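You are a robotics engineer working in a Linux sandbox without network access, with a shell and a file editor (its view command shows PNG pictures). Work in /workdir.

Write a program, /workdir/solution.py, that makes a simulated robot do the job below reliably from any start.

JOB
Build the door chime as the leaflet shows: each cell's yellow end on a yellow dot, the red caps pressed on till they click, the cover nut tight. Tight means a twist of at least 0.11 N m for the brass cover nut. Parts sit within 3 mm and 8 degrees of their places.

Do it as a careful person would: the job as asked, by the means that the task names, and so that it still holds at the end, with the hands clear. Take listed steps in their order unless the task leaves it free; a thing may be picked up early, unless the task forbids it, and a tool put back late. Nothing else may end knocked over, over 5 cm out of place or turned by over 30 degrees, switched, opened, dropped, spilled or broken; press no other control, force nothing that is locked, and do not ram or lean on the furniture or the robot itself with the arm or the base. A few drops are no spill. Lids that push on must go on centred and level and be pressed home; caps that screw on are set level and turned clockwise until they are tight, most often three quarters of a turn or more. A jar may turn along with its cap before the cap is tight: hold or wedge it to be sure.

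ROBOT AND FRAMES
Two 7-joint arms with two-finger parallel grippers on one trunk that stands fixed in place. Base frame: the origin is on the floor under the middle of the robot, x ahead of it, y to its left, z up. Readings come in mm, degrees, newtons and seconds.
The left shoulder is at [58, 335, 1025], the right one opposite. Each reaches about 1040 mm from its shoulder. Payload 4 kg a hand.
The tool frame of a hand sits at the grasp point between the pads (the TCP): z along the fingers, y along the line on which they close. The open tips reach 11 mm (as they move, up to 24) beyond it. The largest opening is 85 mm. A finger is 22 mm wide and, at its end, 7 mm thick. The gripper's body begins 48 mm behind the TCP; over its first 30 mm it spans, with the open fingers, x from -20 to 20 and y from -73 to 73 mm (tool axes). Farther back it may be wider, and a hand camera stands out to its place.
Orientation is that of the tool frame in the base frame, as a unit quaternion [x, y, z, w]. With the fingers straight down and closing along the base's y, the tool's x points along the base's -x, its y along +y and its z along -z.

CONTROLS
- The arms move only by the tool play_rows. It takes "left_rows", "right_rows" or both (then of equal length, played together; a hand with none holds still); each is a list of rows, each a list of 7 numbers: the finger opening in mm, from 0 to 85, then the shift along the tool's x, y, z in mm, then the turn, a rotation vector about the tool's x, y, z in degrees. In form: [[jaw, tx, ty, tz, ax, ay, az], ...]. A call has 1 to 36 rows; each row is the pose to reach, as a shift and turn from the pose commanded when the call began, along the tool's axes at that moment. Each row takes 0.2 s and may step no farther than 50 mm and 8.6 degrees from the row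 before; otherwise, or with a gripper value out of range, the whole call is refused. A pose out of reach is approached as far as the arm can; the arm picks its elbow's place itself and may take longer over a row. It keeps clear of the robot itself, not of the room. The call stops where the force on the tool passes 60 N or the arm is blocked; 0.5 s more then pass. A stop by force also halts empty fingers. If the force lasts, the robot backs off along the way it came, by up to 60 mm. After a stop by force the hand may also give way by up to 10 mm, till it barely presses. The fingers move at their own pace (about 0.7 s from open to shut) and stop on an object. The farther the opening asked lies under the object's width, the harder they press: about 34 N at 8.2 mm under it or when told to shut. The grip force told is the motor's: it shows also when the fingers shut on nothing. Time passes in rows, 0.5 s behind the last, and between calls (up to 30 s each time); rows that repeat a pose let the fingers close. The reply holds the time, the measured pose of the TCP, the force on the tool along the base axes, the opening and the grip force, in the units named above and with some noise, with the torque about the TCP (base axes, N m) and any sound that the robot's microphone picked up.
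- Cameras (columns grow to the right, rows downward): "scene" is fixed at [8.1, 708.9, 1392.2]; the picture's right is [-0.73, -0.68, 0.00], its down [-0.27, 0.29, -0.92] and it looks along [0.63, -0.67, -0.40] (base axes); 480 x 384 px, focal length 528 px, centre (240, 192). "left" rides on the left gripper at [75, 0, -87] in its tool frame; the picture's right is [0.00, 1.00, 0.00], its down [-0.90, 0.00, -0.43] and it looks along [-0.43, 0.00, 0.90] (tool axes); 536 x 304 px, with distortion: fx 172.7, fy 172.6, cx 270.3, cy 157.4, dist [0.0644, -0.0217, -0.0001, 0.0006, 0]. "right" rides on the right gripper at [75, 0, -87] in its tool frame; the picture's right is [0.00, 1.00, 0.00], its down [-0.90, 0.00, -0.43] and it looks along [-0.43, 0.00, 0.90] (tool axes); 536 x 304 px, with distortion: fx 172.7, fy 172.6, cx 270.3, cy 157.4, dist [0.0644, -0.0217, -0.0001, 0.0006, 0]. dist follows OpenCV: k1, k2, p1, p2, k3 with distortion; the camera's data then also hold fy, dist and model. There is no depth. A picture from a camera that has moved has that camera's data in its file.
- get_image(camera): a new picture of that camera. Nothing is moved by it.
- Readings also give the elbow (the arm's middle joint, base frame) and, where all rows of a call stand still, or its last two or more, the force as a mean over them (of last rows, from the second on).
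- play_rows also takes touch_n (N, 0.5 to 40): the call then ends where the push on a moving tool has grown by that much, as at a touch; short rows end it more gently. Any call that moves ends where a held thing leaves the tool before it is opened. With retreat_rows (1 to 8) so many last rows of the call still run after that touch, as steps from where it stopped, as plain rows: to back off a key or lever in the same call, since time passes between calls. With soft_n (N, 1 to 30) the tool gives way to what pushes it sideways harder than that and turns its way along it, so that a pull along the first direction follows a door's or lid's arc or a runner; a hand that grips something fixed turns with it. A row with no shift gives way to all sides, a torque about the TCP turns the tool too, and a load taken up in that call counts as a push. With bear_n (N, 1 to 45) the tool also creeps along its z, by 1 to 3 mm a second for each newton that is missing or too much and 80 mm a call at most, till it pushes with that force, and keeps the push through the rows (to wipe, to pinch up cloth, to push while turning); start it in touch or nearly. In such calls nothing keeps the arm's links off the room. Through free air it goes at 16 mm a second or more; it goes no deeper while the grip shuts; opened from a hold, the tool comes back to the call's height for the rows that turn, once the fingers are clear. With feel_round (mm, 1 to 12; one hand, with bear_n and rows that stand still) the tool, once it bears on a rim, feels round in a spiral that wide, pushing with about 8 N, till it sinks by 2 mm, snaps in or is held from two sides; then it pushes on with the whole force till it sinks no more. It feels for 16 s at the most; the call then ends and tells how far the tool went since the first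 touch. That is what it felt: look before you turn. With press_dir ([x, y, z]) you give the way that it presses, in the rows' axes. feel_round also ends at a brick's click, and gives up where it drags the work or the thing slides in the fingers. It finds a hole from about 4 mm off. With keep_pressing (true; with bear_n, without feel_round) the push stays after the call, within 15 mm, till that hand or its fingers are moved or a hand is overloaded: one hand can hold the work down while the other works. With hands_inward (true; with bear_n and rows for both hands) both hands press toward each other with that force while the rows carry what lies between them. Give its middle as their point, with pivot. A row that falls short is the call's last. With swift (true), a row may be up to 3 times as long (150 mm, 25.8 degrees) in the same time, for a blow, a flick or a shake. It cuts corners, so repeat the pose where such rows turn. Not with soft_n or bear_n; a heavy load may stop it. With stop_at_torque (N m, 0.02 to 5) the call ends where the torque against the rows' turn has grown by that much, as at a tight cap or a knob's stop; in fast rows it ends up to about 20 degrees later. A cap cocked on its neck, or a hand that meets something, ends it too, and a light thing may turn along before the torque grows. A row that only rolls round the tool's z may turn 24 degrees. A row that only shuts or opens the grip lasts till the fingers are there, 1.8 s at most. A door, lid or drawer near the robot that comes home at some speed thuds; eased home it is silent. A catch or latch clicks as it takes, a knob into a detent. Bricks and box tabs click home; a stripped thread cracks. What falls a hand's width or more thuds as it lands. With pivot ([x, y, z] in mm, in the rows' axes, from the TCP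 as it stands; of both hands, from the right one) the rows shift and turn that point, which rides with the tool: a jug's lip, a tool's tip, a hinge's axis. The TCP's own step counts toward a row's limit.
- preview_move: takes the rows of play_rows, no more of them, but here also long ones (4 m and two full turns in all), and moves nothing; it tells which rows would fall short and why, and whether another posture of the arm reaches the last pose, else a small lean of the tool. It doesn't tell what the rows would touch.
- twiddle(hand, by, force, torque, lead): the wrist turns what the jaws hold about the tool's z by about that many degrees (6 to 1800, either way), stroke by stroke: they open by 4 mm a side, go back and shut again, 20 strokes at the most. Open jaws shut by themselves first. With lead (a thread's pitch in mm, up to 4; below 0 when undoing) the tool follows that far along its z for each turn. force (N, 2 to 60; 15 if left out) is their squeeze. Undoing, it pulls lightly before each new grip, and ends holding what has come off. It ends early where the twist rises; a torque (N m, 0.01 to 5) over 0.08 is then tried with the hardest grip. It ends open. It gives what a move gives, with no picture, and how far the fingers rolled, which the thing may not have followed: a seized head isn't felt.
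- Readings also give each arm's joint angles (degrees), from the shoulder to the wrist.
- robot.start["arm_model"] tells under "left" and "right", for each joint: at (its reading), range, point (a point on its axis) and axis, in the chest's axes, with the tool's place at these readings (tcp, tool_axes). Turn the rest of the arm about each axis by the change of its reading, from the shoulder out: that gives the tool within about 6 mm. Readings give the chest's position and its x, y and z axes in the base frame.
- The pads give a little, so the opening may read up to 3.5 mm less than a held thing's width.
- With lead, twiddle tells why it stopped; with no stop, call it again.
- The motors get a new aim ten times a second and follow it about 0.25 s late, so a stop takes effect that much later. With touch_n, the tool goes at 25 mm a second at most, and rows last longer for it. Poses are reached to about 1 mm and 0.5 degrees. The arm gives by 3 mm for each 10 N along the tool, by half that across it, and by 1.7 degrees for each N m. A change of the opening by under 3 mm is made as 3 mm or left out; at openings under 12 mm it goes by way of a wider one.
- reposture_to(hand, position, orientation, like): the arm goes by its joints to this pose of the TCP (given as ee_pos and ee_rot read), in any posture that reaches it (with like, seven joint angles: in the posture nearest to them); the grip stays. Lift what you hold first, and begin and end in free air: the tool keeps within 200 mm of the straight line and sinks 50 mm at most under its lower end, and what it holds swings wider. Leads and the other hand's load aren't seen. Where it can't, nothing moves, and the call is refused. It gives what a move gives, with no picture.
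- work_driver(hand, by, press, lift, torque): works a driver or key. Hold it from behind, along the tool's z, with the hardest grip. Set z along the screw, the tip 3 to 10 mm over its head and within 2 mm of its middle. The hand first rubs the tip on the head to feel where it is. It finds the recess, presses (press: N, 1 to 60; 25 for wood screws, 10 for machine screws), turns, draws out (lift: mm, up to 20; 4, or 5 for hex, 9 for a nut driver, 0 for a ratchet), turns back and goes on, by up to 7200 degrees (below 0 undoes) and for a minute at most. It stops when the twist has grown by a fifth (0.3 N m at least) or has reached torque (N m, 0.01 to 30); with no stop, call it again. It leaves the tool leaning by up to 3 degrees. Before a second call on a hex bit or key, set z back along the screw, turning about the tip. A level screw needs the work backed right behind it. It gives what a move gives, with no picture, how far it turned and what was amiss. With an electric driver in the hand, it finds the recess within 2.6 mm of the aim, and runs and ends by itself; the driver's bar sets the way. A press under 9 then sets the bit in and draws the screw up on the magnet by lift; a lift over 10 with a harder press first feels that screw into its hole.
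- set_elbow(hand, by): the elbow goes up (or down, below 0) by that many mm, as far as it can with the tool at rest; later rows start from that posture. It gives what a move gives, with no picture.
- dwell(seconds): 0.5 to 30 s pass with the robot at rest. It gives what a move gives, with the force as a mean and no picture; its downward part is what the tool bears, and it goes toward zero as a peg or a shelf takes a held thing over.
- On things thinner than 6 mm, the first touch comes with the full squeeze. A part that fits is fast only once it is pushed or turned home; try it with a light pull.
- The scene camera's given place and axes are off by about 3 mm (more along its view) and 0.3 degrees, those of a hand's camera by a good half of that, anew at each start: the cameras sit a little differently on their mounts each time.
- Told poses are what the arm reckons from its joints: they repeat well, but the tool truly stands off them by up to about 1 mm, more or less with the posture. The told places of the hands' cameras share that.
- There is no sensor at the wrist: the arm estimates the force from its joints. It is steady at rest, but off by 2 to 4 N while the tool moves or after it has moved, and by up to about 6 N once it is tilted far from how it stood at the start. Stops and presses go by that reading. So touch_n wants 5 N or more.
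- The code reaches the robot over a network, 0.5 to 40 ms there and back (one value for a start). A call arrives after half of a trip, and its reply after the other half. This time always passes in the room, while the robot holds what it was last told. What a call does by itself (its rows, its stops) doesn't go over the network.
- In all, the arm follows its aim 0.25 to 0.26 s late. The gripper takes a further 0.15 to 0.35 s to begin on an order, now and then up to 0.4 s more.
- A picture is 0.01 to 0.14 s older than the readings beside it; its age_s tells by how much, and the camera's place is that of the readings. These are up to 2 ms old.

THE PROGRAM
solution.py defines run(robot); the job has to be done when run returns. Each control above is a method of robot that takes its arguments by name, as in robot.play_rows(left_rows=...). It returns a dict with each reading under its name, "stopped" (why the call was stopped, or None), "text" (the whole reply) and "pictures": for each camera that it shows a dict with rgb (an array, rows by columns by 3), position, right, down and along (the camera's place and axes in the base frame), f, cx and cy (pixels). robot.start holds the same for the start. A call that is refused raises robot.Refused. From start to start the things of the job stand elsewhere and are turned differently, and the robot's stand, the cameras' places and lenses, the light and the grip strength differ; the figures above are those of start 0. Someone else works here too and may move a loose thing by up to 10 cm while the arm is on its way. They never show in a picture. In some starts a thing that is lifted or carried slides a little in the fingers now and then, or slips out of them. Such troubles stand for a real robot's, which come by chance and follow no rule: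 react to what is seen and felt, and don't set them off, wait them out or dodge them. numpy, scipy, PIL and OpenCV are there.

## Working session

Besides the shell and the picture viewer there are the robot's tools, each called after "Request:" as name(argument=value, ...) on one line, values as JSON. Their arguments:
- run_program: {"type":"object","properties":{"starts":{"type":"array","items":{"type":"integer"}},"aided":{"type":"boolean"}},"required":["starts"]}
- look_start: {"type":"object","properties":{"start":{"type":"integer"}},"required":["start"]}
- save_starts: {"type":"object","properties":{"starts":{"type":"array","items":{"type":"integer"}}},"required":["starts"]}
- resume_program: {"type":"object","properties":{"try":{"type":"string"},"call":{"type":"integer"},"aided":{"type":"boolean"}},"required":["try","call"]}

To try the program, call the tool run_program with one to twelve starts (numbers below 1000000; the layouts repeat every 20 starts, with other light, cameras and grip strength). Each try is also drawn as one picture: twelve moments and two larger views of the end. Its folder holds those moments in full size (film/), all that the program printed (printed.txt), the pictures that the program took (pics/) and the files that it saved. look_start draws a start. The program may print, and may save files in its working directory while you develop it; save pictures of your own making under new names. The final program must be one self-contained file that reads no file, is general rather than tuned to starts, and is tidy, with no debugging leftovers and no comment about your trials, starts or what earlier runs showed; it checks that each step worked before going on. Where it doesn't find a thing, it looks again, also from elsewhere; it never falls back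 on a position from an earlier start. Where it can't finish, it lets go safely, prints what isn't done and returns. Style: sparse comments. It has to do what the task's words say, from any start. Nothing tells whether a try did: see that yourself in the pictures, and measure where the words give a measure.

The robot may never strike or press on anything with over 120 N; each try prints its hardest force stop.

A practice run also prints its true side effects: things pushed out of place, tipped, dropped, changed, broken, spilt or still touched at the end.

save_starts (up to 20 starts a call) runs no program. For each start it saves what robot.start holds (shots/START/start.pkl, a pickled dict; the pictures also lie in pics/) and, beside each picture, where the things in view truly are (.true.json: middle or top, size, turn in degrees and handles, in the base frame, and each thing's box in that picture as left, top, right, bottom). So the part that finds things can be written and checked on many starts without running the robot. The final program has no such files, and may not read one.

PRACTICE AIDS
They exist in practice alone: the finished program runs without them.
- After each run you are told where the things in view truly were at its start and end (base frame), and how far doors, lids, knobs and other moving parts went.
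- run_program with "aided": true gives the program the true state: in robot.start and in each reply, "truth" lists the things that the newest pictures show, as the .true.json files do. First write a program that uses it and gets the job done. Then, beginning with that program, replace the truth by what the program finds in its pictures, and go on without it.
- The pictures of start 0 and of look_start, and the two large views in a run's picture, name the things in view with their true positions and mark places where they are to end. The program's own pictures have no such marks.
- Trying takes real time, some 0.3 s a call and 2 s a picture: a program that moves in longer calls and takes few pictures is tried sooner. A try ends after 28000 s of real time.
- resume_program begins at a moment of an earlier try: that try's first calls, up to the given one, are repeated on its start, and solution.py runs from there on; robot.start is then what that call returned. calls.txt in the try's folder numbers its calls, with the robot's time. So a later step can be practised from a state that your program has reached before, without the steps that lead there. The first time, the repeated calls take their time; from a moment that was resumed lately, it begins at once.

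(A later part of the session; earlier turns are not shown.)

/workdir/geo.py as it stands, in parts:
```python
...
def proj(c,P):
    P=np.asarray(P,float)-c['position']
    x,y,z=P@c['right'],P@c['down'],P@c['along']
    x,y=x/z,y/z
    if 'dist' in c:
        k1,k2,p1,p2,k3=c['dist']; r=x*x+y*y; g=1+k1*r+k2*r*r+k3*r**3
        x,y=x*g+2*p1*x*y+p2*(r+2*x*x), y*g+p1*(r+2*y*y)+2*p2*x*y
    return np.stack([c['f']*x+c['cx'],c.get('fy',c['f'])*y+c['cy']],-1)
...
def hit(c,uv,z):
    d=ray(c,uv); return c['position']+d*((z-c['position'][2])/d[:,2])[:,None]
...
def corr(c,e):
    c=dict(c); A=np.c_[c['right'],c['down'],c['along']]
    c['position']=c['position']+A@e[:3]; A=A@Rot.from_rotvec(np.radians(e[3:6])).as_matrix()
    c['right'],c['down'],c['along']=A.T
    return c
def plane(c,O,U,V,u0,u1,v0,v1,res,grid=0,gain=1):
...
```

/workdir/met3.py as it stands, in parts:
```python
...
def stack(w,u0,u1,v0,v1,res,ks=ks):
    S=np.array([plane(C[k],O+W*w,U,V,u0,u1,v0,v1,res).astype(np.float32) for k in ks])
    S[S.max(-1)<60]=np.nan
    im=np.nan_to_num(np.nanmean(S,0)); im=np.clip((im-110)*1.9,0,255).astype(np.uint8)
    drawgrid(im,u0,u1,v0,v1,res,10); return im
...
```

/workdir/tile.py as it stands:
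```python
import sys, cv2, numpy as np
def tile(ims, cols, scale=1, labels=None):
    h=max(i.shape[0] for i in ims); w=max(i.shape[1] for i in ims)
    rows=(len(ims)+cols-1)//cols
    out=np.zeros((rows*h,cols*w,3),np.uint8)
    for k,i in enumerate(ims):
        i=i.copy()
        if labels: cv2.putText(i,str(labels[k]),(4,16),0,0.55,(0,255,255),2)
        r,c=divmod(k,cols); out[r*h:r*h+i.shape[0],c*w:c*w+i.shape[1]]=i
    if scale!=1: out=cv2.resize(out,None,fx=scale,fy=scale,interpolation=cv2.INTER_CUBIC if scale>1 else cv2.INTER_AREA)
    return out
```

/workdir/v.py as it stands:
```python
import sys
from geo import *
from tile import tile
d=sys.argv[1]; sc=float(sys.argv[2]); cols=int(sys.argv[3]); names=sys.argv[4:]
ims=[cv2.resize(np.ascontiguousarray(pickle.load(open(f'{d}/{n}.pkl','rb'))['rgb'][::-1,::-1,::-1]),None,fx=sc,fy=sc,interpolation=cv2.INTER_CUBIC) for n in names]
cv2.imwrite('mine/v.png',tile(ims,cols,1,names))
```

```bash
cd /workdir; sed -n 17,75p runs/005_start5/printed.txt | cut -c1-130 | grep -v '1000\.\| 995\.'; cat > met5.py <<'E'
from geo import *
from tile import tile
e=np.load('mine/e5.npy')
ims=[]
for n in ('j85','j40','j28','j20','j14','j0'):
    c=corr(pickle.load(open(f'runs/005_start5/{n}.pkl','rb')),e); R=c['R']
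    ims.append(plane(c,c['tcp']+R[:,0]*11,R[:,1],-R[:,2],-70,70,-35,65,.23,10,.45))
cv2.imwrite('mine/o.png',tile(ims,3))
E
python3 met5.py; python3 v.py runs/005_start5 1.65 2 g1 g2 g3 g4
```

```text
right go [350. -86. 945.] err [-0.7  0.  -0.2] [0. 0. 0.] F [0.0, 0.7, 1.7] op 0.0 32.4 None [] 0.92
corr [0.3 0.3 0.1] 18.9
corr [0.4 0.2 0.1] 19.6
corr [-0.3 -0.3  0.2] 20.3
corr [0.4 0.4 0.2] 21.1
corr [-0.4 -0.4  0.1] 21.8
dwell [-0.4 -0.4  0.1] [-0.1, 3.4, 2.9]
dwell [-0.4 -0.4  0.1] [0.0, 3.2, 2.9]
dwell [-0.4 -0.4  0.1] [-0.1, 3.3, 2.9]
right go [345. -86. 920.] err [0.6 0.1 8.9] [0. 0. 0.] F [1.8, 0.7, 3.1] op 0.0 31.6 stopped in row 15 (right hand): the force on 
[345.6 -85.9 928.9] [1.8, 0.7, 3.1]
rest [345.5 -85.8 929. ] [1.6, 1.1, 2.1]
right go [345.6 -85.9 927.9] err [0.  0.1 1. ] [0. 0. 0.] F [1.4, 0.7, 4.8] op 0.0 31.7 None [] 0.91
    [345.6 -85.8 928.9]
right go [345.6 -85.9 926.9] err [-0.1  0.1  2. ] [0. 0. 0.] F [1.0, 0.2, 7.3] op 0.0 32.3 None [] 0.95
    [345.5 -85.8 928.9]
right go [345.6 -85.9 925.9] err [-0.1  0.1  3. ] [0. 0. 0.] F [0.6, -0.3, 9.6] op 0.0 32.2 None [] 1.02
    [345.5 -85.8 928.9]
right go [423. -55. 920.] err [-0.3 -0.2 19.7] [0. 0. 0.] F [1.1, 0.0, 2.1] op 0.0 33.0 stopped in row 13 (right hand): the force 
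[422.7 -55.2 939.7] [1.1, 0.0, 2.1]
rest [422.7 -55.3 939.8] [1.0, 0.0, 1.5]
right go [422.7 -55.2 938.7] err [ 0.  -0.1  1. ] [0. 0. 0.] F [0.9, -0.2, 3.7] op 0.0 33.3 None [] 1.38
    [422.7 -55.3 939.7]
right go [422.7 -55.2 937.7] err [ 0.  -0.1  2. ] [ 0.   -0.11  0.  ] F [0.7, -0.7, 5.8] op 0.0 33.0 None [] 1.35
    [422.7 -55.3 939.7]
right go [422.7 -55.2 936.7] err [ 0.  -0.1  3. ] [ 0.   -0.11  0.  ] F [0.3, -1.1, 7.8] op 0.0 32.6 None [] 1.34
    [422.7 -55.3 939.7]
right go [378. -85. 920.] err [-0.1  0.7 17. ] [0. 0. 0.] F [-1.6, 2.3, 5.0] op 0.0 32.2 stopped in row 14 (right hand): the force
[377.9 -84.3 937. ] [-1.6, 2.3, 5.0]
rest [378.  -84.4 937. ] [-1.2, 2.5, 2.1]
right go [377.9 -84.3 936. ] err [0.2 0.  0.9] [0. 0. 0.] F [-1.0, 2.3, 4.6] op 0.0 33.3 None [] 1.16
    [378.1 -84.3 936.9]
right go [377.9 -84.3 935. ] err [0.2 0.  1.9] [0. 0. 0.] F [-1.4, 1.7, 7.1] op 0.0 32.4 None [] 1.33
    [378.1 -84.3 936.9]
right go [377.9 -84.3 934. ] err [0.2 0.  2.9] [0. 0. 0.] F [-1.8, 1.3, 9.4] op 0.0 33.2 None [] 1.13
    [378.1 -84.3 936.9]
right go [378.  -45.4 920. ] err [ 0.1 -0.9 45. ] [0. 0. 0.] F [0.4, 0.7, 2.2] op 0.0 32.1 stopped in row 8 (right hand): the forc
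[378.1 -46.3 965. ] [0.4, 0.7, 2.2]
rest [378.  -46.2 965. ] [0.3, 1.0, 1.4]
right go [378.1 -46.3 964. ] err [-0.1  0.1  1. ] [ 0.   -0.11  0.  ] F [0.0, 0.7, 3.9] op 0.0 31.6 None [] 1.15
    [378.  -46.2 965. ]
right go [378.1 -46.3 963. ] err [-0.1  0.1  1.9] [ 0.   -0.11  0.  ] F [-0.2, 0.2, 6.0] op 0.0 32.2 None [] 1.14
    [378.  -46.2 964.9]
right go [378.1 -46.3 962. ] err [-0.1  0.1  2.9] [ 0.   -0.11  0.  ] F [-0.3, -0.2, 8.0] op 0.0 32.1 None [] 1.11
    [378.  -46.2 964.9]
right go [ 423.  -143.3  920. ] err [ 0.4  0.1 68.2] [0. 0. 0.] F [0.8, 1.1, 2.3] op 0.0 33.1 stopped in row 3 (right hand): the f
[ 423.4 -143.2  988.2] [0.8, 1.1, 2.3]
rest [ 423.3 -143.1  988.2] [0.7, 1.4, 1.5]
```

View /workdir/mine/o.png

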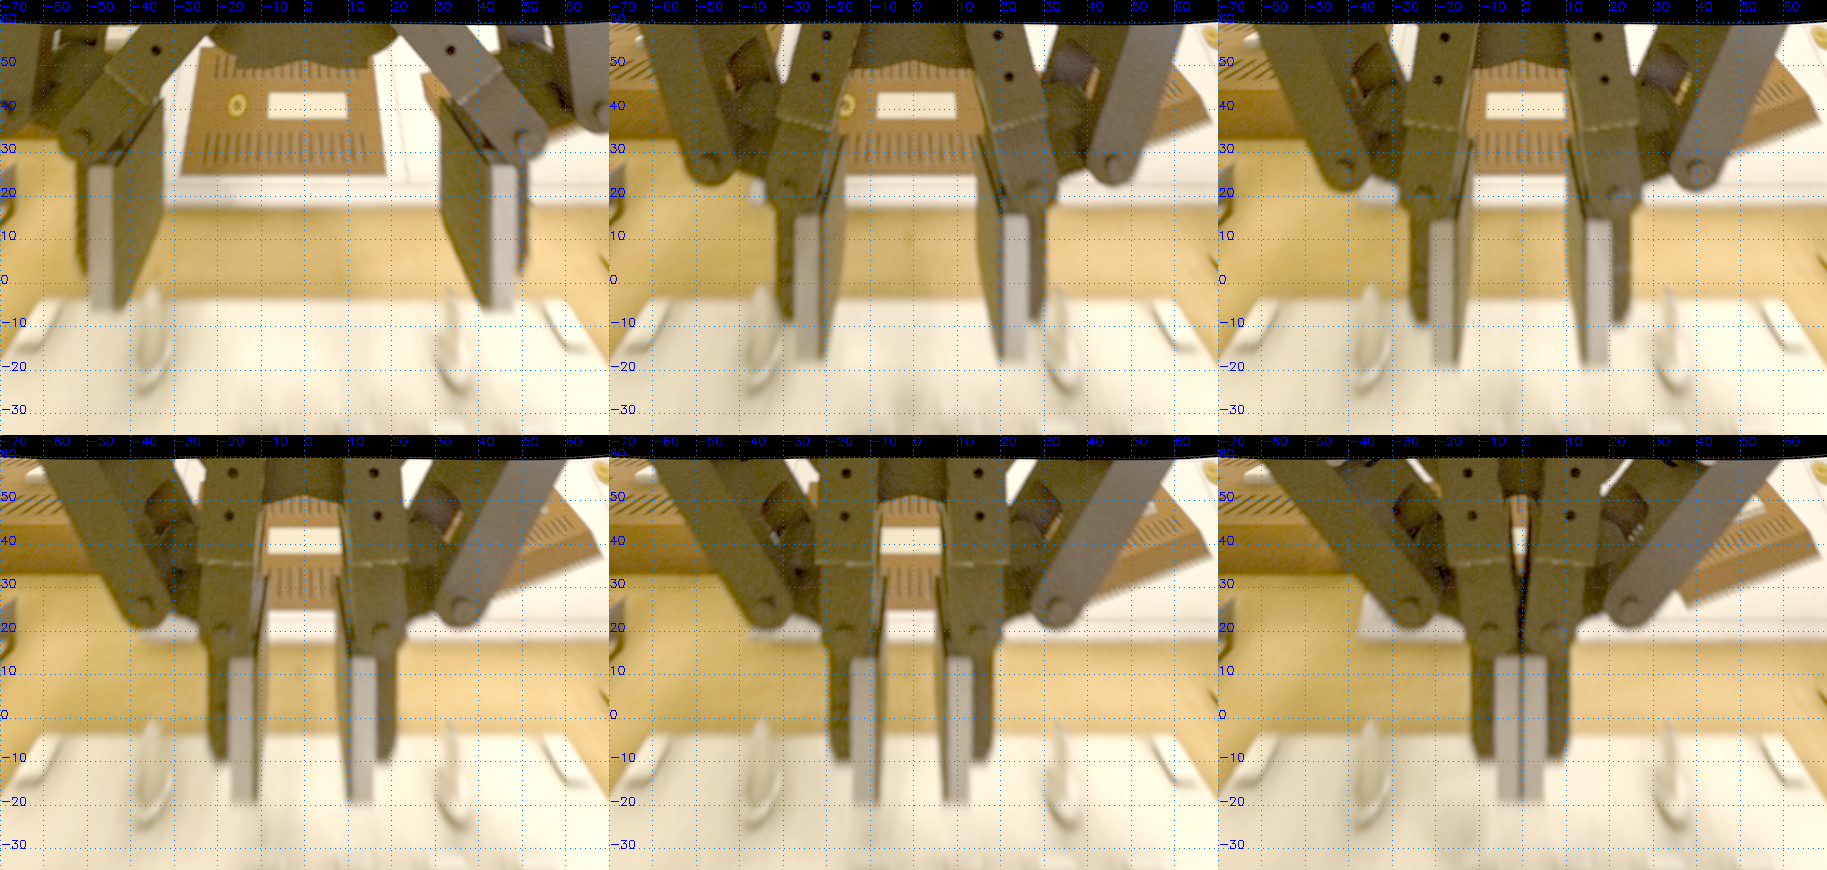

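View /workdir/mine/v.png

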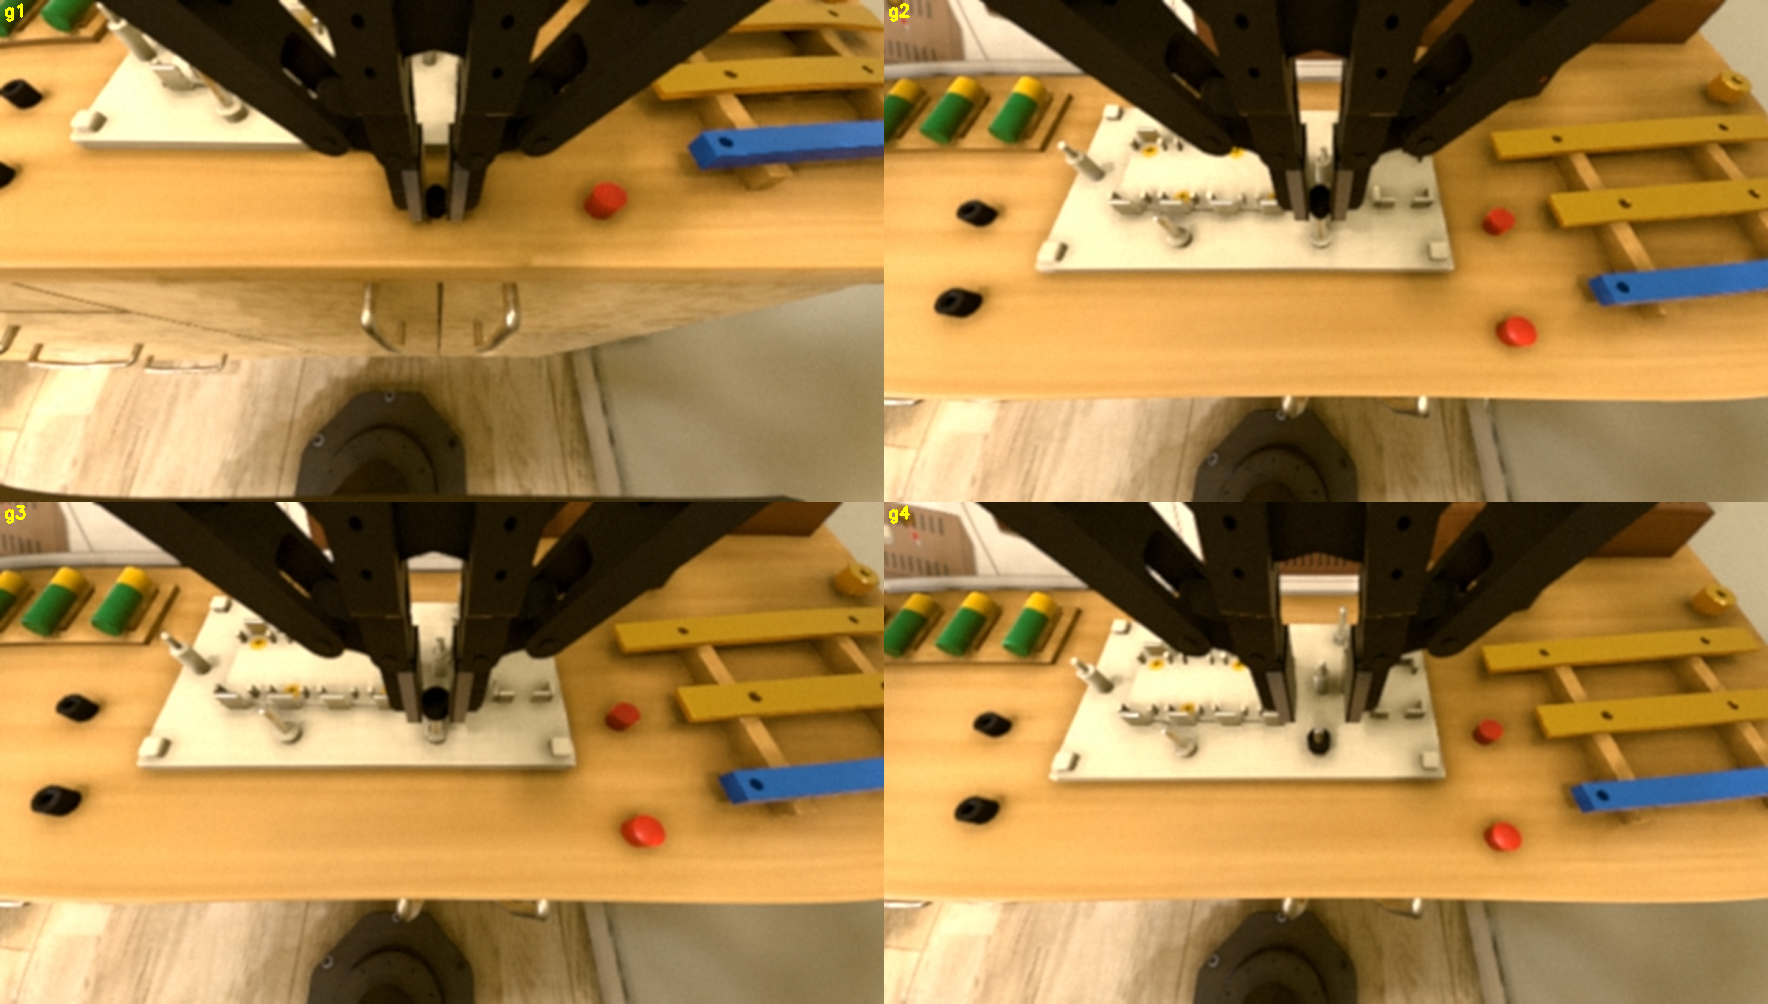

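```bash
cd /workdir
cat > col.py <<'E'
from geo import *
import json,glob
np.set_printoptions(precision=2,suppress=True,linewidth=170)
S={}
tabs=[]
for i in range(20):
    s=pickle.load(open(f'shots/{i}/start.pkl','rb'))
    T={}
    for f in glob.glob(f'shots/{i}/pics/*.true.json'):
        for t in json.load(open(f))['things']: T[(t['name'],tuple(t['centre']))]=t
    for h in ('left','right'):
        c=s['pictures'][h]; im=c['rgb'].astype(float)
        def at(P):
            uv=proj(c,P); u,v=np.round(uv).astype(int)
            if 20<u<516 and 5<v<190: return im[v,u]
        cov=[t for t in T.values() if 'cover' in t['name']][0]['centre']
        px=[at([cov[0]-dx,y,905]) for dx in (315,300,280) for y in np.arange(cov[1]+150,cov[1]+560,10)]
        tab=np.median([p for p in px if p is not None],0); tabs.append(tab)
        def add(n,p):
            if p is not None: S.setdefault(n,[]).append(np.log((p+4)/(tab+4)))
        for p in px: add('table',p)
        for t in T.values():
            P=np.array(t['centre']); P[2]=t['foot_top_z'][1]-(3 if t['size'][2]>9 else 0)
            a=np.radians(t['yaw']); d=np.array([np.cos(a),np.sin(a),0]); n=np.array([-d[1],d[0],0])
            if abs(P[1]-c['position'][1])>230: continue
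            if 'cell' in t['name'] and 'clamp' not in t['name']:
                add('green',at(P-n*8)); add('yellow',at(P+n*17))
            elif 'bar' in t['name']:
                for k in (-65,-20,0,20,65): add('brass',at(P+d*k))
                add('shadow',at(P-[0,0,16]-n*25))
            elif 'cover' in t['name']:
                for k in (-80,0,80): add('cover',at(P-[0,0,35]-n*62+d*k))
            else: add(t['name'],at(P))
        for k in (-100,-50,0,40): add('plate',at([cov[0]-210,cov[1]+240+k+30,916]) if 0 else at([cov[0]-210,cov[1]+270+k*.3,916]))
print(np.array(tabs).round().T)
for n,v in S.items():
    v=np.array(v); f=np.c_[v.mean(1),v[:,0]-v[:,1],v[:,1]-v[:,2]]
    print(f'{n:18}',len(v),'lum',np.percentile(f[:,0],[5,50,95]),'r-g',np.percentile(f[:,1],[5,50,95]),'g-b',np.percentile(f[:,2],[5,50,95]))
E
python3 col.py
```

```text
[[153. 143. 210. 158. 228. 211. 181. 188. 136. 152. 168. 237. 179. 162. 205. 212. 157. 169. 153. 172. 177. 160. 184. 183. 166. 175. 172. 132. 204. 188. 181. 165. 194.
  198. 183. 167. 183. 191. 122. 152.]
 [108.  98. 154. 123. 165. 152. 134. 134.  97. 105. 122. 173. 130. 125. 151. 152. 116. 122. 112. 126. 129. 118. 142. 143. 127. 125. 129. 101. 151. 139. 130. 116. 152.
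  156. 138. 126. 137. 139.  91. 118.]
 [ 42.  36.  77.  70.  89.  82.  68.  71.  41.  49.  60.  90.  63.  72.  81.  84.  52.  54.  53.  63.  67.  65.  84.  87.  67.  68.  65.  52.  75.  73.  61.  50.  88.
   94.  74.  67.  73.  74.  45.  59.]]
table              4718 lum [-0.41  0.    0.18] r-g [-0.03 -0.    0.04] g-b [-0.12  0.    0.21]
rubber grommet     79 lum [-2.84 -2.06 -1.1 ] r-g [-0.02  0.12  0.8 ] g-b [-0.51  0.37  0.93]
red push cap       59 lum [-0.93 -0.57 -0.29] r-g [0.51 0.84 1.02] g-b [-0.33  0.    0.46]
brass              160 lum [-0.78 -0.6  -0.46] r-g [-0.02  0.    0.03] g-b [1.02 1.26 1.51]
shadow             37 lum [-1.6  -0.75 -0.55] r-g [0.01 0.06 0.1 ] g-b [0.03 0.57 1.55]
blue cell clamp    20 lum [-0.81 -0.52 -0.41] r-g [-1.21 -0.99 -0.76] g-b [-1.26 -1.07 -1.01]
green              55 lum [-1.08 -0.71 -0.45] r-g [-1.47 -1.18 -0.66] g-b [-0.01  0.16  0.39]
yellow             41 lum [-0.7  -0.22  0.01] r-g [-0.06 -0.02  0.  ] g-b [0.76 1.24 2.21]
plate              132 lum [0.13 0.37 0.49] r-g [-0.23 -0.19 -0.17] g-b [-0.53 -0.4  -0.31]
striker coil       4 lum [-1.19 -1.03 -0.9 ] r-g [0.42 0.44 0.46] g-b [1.32 1.5  1.75]
cover              3 lum [-2.14 -2.01 -1.97] r-g [0.32 0.34 0.35] g-b [0.74 1.21 1.29]
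```

```bash
cd /workdir; python3 -c "
from geo import *
c=pickle.load(open('runs/005_start5/g1.pkl','rb'))
print(hit(c,[[535-575/1.65,303-365/1.65],[535-598/1.65,303-480/1.65]],0))
"
mkdir -p src; cat > src/a_vision.py <<'E'
"""Builds the door chime: cells, clamp, coil, grommets, tone bars, caps, cover, nut.

Lengths are in mm, angles in degrees, poses are 4x4 matrices. A part's frame has its
origin in the middle of its underside. The chime's frame is that of its base plate:
x towards the coil's end, y towards the long bar, z up from the bench.
"""
import cv2
import numpy as np
from scipy import ndimage
from scipy.spatial.transform import Rotation


# ---------------------------------------------------------------- geometry

def pose(x=0.0, y=0.0, z=0.0, yaw=0.0):
    T = np.eye(4)
    T[:3, :3] = Rotation.from_euler("z", yaw, degrees=True).as_matrix()
    T[:3, 3] = x, y, z
    return T


def twist(v):
    """The pose of a shift v[:3] and a rotation vector v[3:6]."""
    T = np.eye(4)
    T[:3, :3] = Rotation.from_rotvec(np.array(v[3:6], float), degrees=True).as_matrix()
    T[:3, 3] = v[:3]
    return T


def untwist(T):
    return np.r_[T[:3, 3], Rotation.from_matrix(T[:3, :3]).as_rotvec(degrees=True)]


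def inv(T):
    return np.linalg.inv(T)


def apply(T, points):
    return np.asarray(points, float) @ T[:3, :3].T + T[:3, 3]


def yaw_of(T):
    return float(np.degrees(np.arctan2(T[1, 0], T[0, 0])))


def tilt_of(T):
    return float(np.degrees(np.arccos(np.clip(T[2, 2], -1, 1))))


def wrap(angle, period=360.0):
    return (angle + period / 2) % period - period / 2


def apart(A, B):
    return float(np.hypot(*(A[:2, 3] - B[:2, 3])))


def box(length, width, z0, z1, x=0.0, y=0.0):
    return np.array([[x + i * length / 2, y + j * width / 2, z]
                     for z in {z0, z1} for i in (-1, 1) for j in (-1, 1)], float)


def rounded(length, width, z0, z1, r, x=0.0):
    rings = [(r * (1 - np.cos(a)), r * (1 - np.sin(a))) for a in np.radians([0, 30, 60, 90])]
    return np.vstack([box(length - 2 * d, width - 2 * d, z0 + h, z1 - h, x) for d, h in rings])


def cylinder(diameter, z0, z1, x=0.0, y=0.0):
    a = np.linspace(0, 2 * np.pi, 32, endpoint=False)
    ring = np.c_[x + np.cos(a) * diameter / 2, y + np.sin(a) * diameter / 2]
    return np.vstack([np.c_[ring, np.full(len(a), z)] for z in {z0, z1}])


# ---------------------------------------------------------------- pictures

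# Mixes of red, green and blue (each relative to the bench's wood) in which a material stands out.
TINTS = {"white": (-1, 0, 1), "brass": (1, 0, -1), "red": (1, -1, 0), "cell": (-1, 2, -1),
         "dark": (-1, 0, 0), "blue": (-1, 0, 0.6), "brown": (1, -2, 0)}


def tip_reach(gap):
    """How far the fingertips stand beyond the TCP."""
    return float(np.interp(gap, [0, 20, 30, 40, 60, 85], [24, 24, 23.3, 22.3, 18.7, 11]))


def gripper_solids(gap):
    g, t = gap / 2, tip_reach(gap)
    solids = [box(40, 80, -70, -48)]
    for s in (-1, 1):
        solids.append(box(22, 12, t - 42, t - 3, 0, s * (g + 6)))
        solids.append(np.vstack([box(26, 33, t - 40, t - 40, 0, s * (g + 16.5)),
                                 box(36, 55 + g / 3, -62, -62, 0, s * (36 + g / 6))]))
    return solids


class View:
    """A hand camera's picture, with the camera's corrected pose."""

    def __init__(self, picture, mount, tool, gap, wood=None):
        self.told = np.eye(4)
        axes = np.c_[picture["right"], picture["down"], picture["along"]]
        self.told[:3, :3] = Rotation.from_matrix(axes).as_matrix()
        self.told[:3, 3] = picture["position"]
        self.place(mount)
        self.tool, self.gap = tool, gap
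        self.focal = np.array([picture["f"], picture.get("fy", picture["f"])])
        self.centre = np.array([picture["cx"], picture["cy"]])
        self.dist = np.array(picture.get("dist", np.zeros(5)), float)
        self.rgb = np.asarray(picture["rgb"], np.float32)[..., :3]
        self.clear = np.ones(self.rgb.shape[:2], np.uint8)
        for solid in gripper_solids(gap):
            outline = cv2.convexHull(self.project(apply(tool, solid)).round().astype(np.int32))
            cv2.fillConvexPoly(self.clear, outline, 0)
        self.clear[[0, 1, -2, -1]] = self.clear[:, [0, 1, -2, -1]] = 0
        self.wood = self.wood_colour(wood)
        self.colour = (self.rgb + 4) / (self.wood + 4)

    def place(self, mount):
        self.camera = self.told @ twist(mount)
        self.eye = self.camera[:3, 3]

    def wood_colour(self, guess):
        pixels = self.rgb[self.clear > 0][::5] + 4
        hue = np.log(pixels[:, :2] / pixels[:, 1:])
        usable = (pixels[:, 0] > 60) & (pixels[:, 0] < 254)
        if guess is None:
            aim, span = np.array([0.3, 0.7]), np.array([0.15, 0.35])
        else:
            aim, span = np.log((guess[:2] + 4) / (guess[1:] + 4)), np.array([0.06, 0.2])
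        alike = usable & (np.abs(hue - aim) < span).all(1)
        if alike.sum() < 1000 and guess is not None:
            return guess
        return (np.median(pixels[alike if alike.any() else usable], axis=0) - 4).astype(np.float32)

    def flat(self, points):
        p = (np.asarray(points, float) - self.eye) @ self.camera[:3, :3]
        return p[..., :2] / np.maximum(p[..., 2:], 1.0)

    def project(self, points):
        q = self.flat(points)
        x, y = q[..., 0], q[..., 1]
        k1, k2, p1, p2, k3 = self.dist
        r = np.minimum(x * x + y * y, 3.3)
        g = 1 + r * (k1 + r * (k2 + r * k3))
        bent = np.stack([x * g + 2 * p1 * x * y + p2 * (r + 2 * x * x),
                         y * g + 2 * p2 * x * y + p1 * (r + 2 * y * y)], -1)
        return np.clip(bent * self.focal + self.centre, -3000, 3000)

    def sample(self, image, pixels, method=cv2.INTER_LINEAR):
        pixels = np.asarray(pixels, np.float32)
        return cv2.remap(image, pixels[..., 0], pixels[..., 1], method)

    def tint(self, name):
        return self.colour @ np.array(TINTS[name], np.float32)

    def colours_at(self, points):
        """Colours at a grid of points, and whether each is in sight."""
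        pixels = self.project(points)
        return self.sample(self.colour, pixels), self.sample(self.clear, pixels, cv2.INTER_NEAREST) > 0


def find_edges(view, shape, T, reach):
    """Looks across the outlines of a shape's solids for the picture's edges.

    Returns the outline points (in the shape's frame), their outward normals and the
    edges' places (in the picture), and a weight for each."""
    found = []
    for tint in sorted({tint for _, tint in shape}):
        points, tangents = [], []
        for solid in (s for s, t in shape if t == tint):
            flat = view.flat(apply(T, solid)) * view.focal
            ring = cv2.convexHull(flat.astype(np.float32), returnPoints=False)[:, 0]
            a, b = ring, np.roll(ring, -1)
            lengths = np.linalg.norm(flat[b] - flat[a], axis=1) + 1e-9
            ends = np.cumsum(lengths)
            count = int(np.clip(ends[-1] / 2, 16, 400))
            along = (np.arange(count) + 0.5) * ends[-1] / count
            k = np.searchsorted(ends, along)
            step = solid[b[k]] - solid[a[k]]
            points.append(solid[b[k]] - step * ((ends[k] - along) / lengths[k])[:, None])
            tangents.append(step / np.linalg.norm(step, axis=1, keepdims=True))
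        points, tangents = np.vstack(points), np.vstack(tangents)
        pixels = view.project(apply(T, points))
        d = view.project(apply(T, points + 0.2 * tangents)) - pixels
        normals = np.c_[d[:, 1], -d[:, 0]] / (np.linalg.norm(d, axis=1, keepdims=True) + 1e-12)
        offsets = np.arange(-reach - 1.5, reach + 1.51, 0.25)
        lines = pixels[:, None] + offsets[None, :, None] * normals[:, None]
        near = lines[:, np.abs(offsets) <= 1.5]
        seen = view.sample(view.clear, near, cv2.INTER_NEAREST).all(1)
        profile = view.sample(view.tint(tint), lines, cv2.INTER_CUBIC)
        drop = -4 * ndimage.gaussian_filter1d(profile, 2.5, axis=1, order=1, mode="nearest")
        drop *= view.sample(view.clear, lines, cv2.INTER_NEAREST)
        best = 6 + np.argmax((drop * (1 - 0.4 * (offsets / reach) ** 2))[:, 6:-6], axis=1)
        before, peak, after = (drop[np.arange(len(best)), best + i] for i in (-1, 0, 1))
        fine = 0.5 * (after - before) / np.maximum(2 * peak - before - after, 1e-6)
        edges = pixels + normals * (offsets[best] + 0.25 * np.clip(fine, -3, 3))[:, None]
        usual = np.percentile(peak[seen], 70) if seen.any() else 1.0
        weight = np.clip(peak / max(0.7 * usual, 0.04), 0, 1) ** 2 * (peak > 0.02) * (np.abs(fine) < 3)
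        found.append([part[seen] for part in (points, normals, edges, weight)])
    return [np.concatenate(parts) for parts in zip(*found)]


def solve(misses, weights, x, prior, spread, scale):
    """Robust Gauss-Newton steps; returns the estimate and its standard deviations."""
    for _ in range(4):
        r = misses(x)
        J = np.stack([(misses(x + 0.01 * e) - r) / 0.01 for e in np.eye(len(x))], 1)
        w = 3 * weights / (1 + (r / scale) ** 2) ** 2
        H = J.T @ (J * w[:, None]) + np.diag(1 / spread ** 2)
        x = x - np.linalg.solve(H, J.T @ (w * r) + (x - prior) / spread ** 2)
    return x, np.sqrt(np.diag(np.linalg.inv(H)))


class Fit:
    """The pose near T at which a shape's outlines lie on the edges in the views.

    spread tells how far it may differ from T along and about the shape's own axes."""

    def __init__(self, views, shape, T, spread, reach=6):
        spread = np.r_[np.maximum(spread, 1e-3), 0.3]
        x = np.zeros(7)
        for span in (reach, reach, (reach + 2) / 2, 2, 1.5):
            edges = [find_edges(view, shape, T @ twist(x), span) for view in views]
            weights = np.concatenate([e[3] for e in edges])

            def misses(x):
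                at = T @ twist(x)
                return np.concatenate([((view.project(apply(at, points)) - seen) * normals).sum(1) + x[6]
                                       for view, (points, normals, seen, _) in zip(views, edges)])

            x, sigma = solve(misses, weights, x, np.zeros(7), spread, max(0.5, span - 1))
        self.pose, self.sigma, self.swell = T @ twist(x), sigma[:6], x[6]
        good = (np.abs(misses(x)) < 0.7) & (weights > 0.2)
        self.support = int(good.sum())
        self.score = self.support / max(len(good), 8)
E
cat > src/b_parts.py <<'E'


# ---------------------------------------------------------------- the kit

PLATE_TOP, BED_TOP, COLLAR_TOP, PIN_TOP, STUD_TOP = 8.0, 11.0, 14.0, 36.0, 59.3
CRADLES = (-72.0, -44.0, -16.0, 12.0)
DOT_Y = 18.5
PINS = ((-56.0, 45.0), (56.0, 45.0), (-40.0, -45.0), (40.0, -45.0))
STUD_X = 58.0

PLATE = [(rounded(230, 125, 0, PLATE_TOP, 1.5), "white")]
E
cat > t1.py <<'E'
exec(open('src/a_vision.py').read()); exec(open('src/b_parts.py').read())
import pickle,time
from tile import tile
np.set_printoptions(precision=2,suppress=True,linewidth=170)
e=np.load('mine/e5.npy')[:6]
def load(f,e=e,gap=85):
    c=pickle.load(open(f,'rb')); T=np.eye(4); T[:3,:3]=c['R']; T[:3,3]=c['tcp']
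    return View(c,e,T,gap)
def draw(v,shape,T,sc=3,reach=1.5):
    im=cv2.resize(v.rgb[...,::-1].astype(np.uint8),None,fx=sc,fy=sc,interpolation=cv2.INTER_CUBIC)
    cs,_=cv2.findContours(cv2.resize(v.clear,None,fx=sc,fy=sc,interpolation=cv2.INTER_NEAREST),cv2.RETR_LIST,cv2.CHAIN_APPROX_NONE); cv2.drawContours(im,cs,-1,(255,0,255),1)
    p,n,ed,w=find_edges(v,shape,T,reach); uv=v.project(apply(T,p))
    for a,b,k in zip(uv,ed,w):
        ok=np.linalg.norm(a-b)<.7 and k>.2
        cv2.circle(im,tuple(np.round((a+.5)*sc-.5).astype(int)),1,(0,255,0) if ok else (0,0,255),-1)
    return im
if __name__=='__main__':
    V=[load(f'runs/004_start5/r{k}.pkl') for k in range(42)]
    B=pose(423.3,-85.4,905.6,-90)
    DOTS=[(cylinder(10,11,11,x,18.5*s),'brass') for x,s in zip(CRADLES,(1,-1,1,-1))]
    for k in range(24):
        t=time.time(); out=[]
        for sh in (PLATE,DOTS,PLATE+DOTS):
            f=Fit([V[k]],sh,B,[5,5,2,0,0,3]); out+=[untwist(inv(B)@f.pose)[[0,1,2,5]],round(f.score,2),round(f.swell,2)]
        print(k,*out,round(time.time()-t,2))
    cv2.imwrite('mine/o.png',tile([draw(V[k],PLATE+DOTS,B) for k in (2,15)],1))
E
python3 t1.py
```

```text
[[ 295.85907185 -594.31953101    0.        ]
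 [  10.96527736 -593.14992695    0.        ]]
0 [ 0.38 -1.38  0.36 -0.06] 1.0 -0.21 [ 0.93 -1.84 -0.32  0.42] 0.94 -0.52 [ 0.38 -1.41  0.38 -0.05] 0.91 -0.22 0.04
1 [ 0.08 -0.63 -0.84  0.02] 0.92 0.14 [-0.62  0.23 -1.78  0.48] 0.69 -0.13 [ 0.14 -0.66 -0.73  0.02] 0.87 0.07 0.04
2 [-0.17 -0.73 -0.42 -0.01] 0.96 0.1 [-0.17 -0.28 -1.04  0.57] 0.86 -0.26 [-0.17 -0.76 -0.31 -0.01] 0.92 0.04 0.04
3 [-0.05 -0.77 -0.44 -0.04] 0.9 0.08 [ 0.44 -0.21 -1.39  0.48] 0.82 -0.25 [-0.07 -0.78 -0.4  -0.04] 0.86 0.05 0.04
4 [-0.25 -0.74 -0.41 -0.01] 0.92 0.0 [-0.68 -0.39 -1.11  0.39] 0.76 0.03 [-0.29 -0.77 -0.52  0.  ] 0.85 0.09 0.04
5 [ 0.02 -0.82 -0.48  0.02] 0.97 0.03 [-0.01 -0.41 -1.16  0.51] 0.82 -0.11 [ 0.02 -0.81 -0.5   0.03] 0.9 0.04 0.04
6 [-0.02 -1.18 -0.37 -0.06] 0.87 0.07 [ 0.41 -0.45 -0.96  0.53] 0.77 -0.18 [-0.05 -1.11 -0.22 -0.05] 0.8 -0.05 0.04
7 [-0.23 -0.84 -0.26 -0.02] 0.86 -0.32 [ 0.93  0.29 -1.39  0.91] 0.48 -0.14 [-0.17 -0.72 -0.45 -0.02] 0.78 -0.19 0.04
8 [ 0.01 -0.62 -0.26 -0.05] 0.83 -0.23 [ 0.02  0.22 -0.9   0.71] 0.56 -0.2 [ 0.01 -0.52 -0.39 -0.05] 0.8 -0.12 0.05
9 [ 0.42  0.18  0.01 -0.69] 0.53 -0.54 [-0.86  0.27 -1.38  0.31] 0.61 -0.13 [ 0.44  0.25 -0.03 -0.71] 0.51 -0.54 0.04
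10 [-0.   -0.78 -0.05 -0.12] 0.76 -0.22 [-0.76  2.91 -1.65 -0.7 ] 0.43 -0.07 [-0.05 -0.46 -0.28 -0.09] 0.73 -0.04 0.04
11 [-0.28  0.24 -0.74 -0.06] 0.64 0.14 [-0.62 -0.21 -0.88 -0.04] 0.48 -0.23 [-0.25  0.06 -0.63 -0.06] 0.6 0.03 0.04
12 [-0.1  -0.02 -0.45 -0.05] 0.78 -0.01 [ 0.04  3.21 -1.7   0.55] 0.48 -0.25 [-0.15 -0.16 -0.36 -0.05] 0.74 -0.09 0.04
13 [-0.06 -0.7  -0.68 -0.  ] 0.96 0.04 [-0.05 -0.24 -1.44  0.57] 0.84 -0.36 [-0.04 -0.8  -0.47 -0.  ] 0.92 -0.07 0.04
14 [ 0.3  -0.9  -0.27 -0.02] 0.98 0.12 [ 0.55 -1.07 -1.2   0.08] 0.78 -0.28 [-0.01 -0.91  0.13 -0.03] 0.86 -0.05 0.04
15 [ 0.59 -0.64 -1.29 -0.07] 0.92 0.35 [ 0.17 -0.74 -1.11  0.14] 0.83 -0.19 [ 0.26 -0.65 -0.66 -0.07] 0.88 0.09 0.04
16 [ 0.16 -0.54 -0.78 -0.06] 1.0 0.1 [ 0.11 -0.42 -2.74  0.65] 0.9 -0.11 [ 0.19 -0.54 -0.88 -0.06] 0.95 0.14 0.04
17 [-0.18 -0.41 -0.45 -0.1 ] 1.0 -0.05 [0. 0. 0. 0.] 0.0 0.0 [-0.18 -0.41 -0.45 -0.1 ] 1.0 -0.05 0.04
18 [-0.04 -0.84 -1.13 -0.04] 0.91 0.21 [-0.66 -1.07 -1.71  0.27] 0.83 -0.0 [-0.03 -0.84 -1.07 -0.04] 0.88 0.18 0.04
19 [ 0.19 -0.7  -0.44  0.  ] 0.95 0.08 [ 0.01 -0.5  -0.86  0.39] 0.91 -0.13 [ 0.19 -0.67 -0.36  0.01] 0.93 0.03 0.04
20 [ 0.21 -0.46 -0.26 -0.05] 0.9 0.07 [ 0.59 -0.67 -1.12  0.19] 0.86 -0.1 [ 0.18 -0.44 -0.18 -0.04] 0.88 0.02 0.04
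21 [ 0.18 -1.05 -0.1  -0.12] 0.99 -0.01 [ 0.37 -0.15 -2.09  0.59] 1.0 -0.16 [ 0.19 -1.   -0.16 -0.09] 0.95 0.02 0.04
22 [ 0.5  -0.77 -0.17 -0.04] 0.98 -0.1 [ 0.22 -0.48 -1.3   0.43] 0.86 -0.15 [ 0.39 -0.77 -0.35 -0.03] 0.92 -0.03 0.04
23 [ 0.07 -0.7  -0.52 -0.06] 0.96 0.05 [-0.45 -0.47 -1.75  0.31] 0.78 -0.15 [ 0.08 -0.69 -0.5  -0.06] 0.9 0.03 0.04
```

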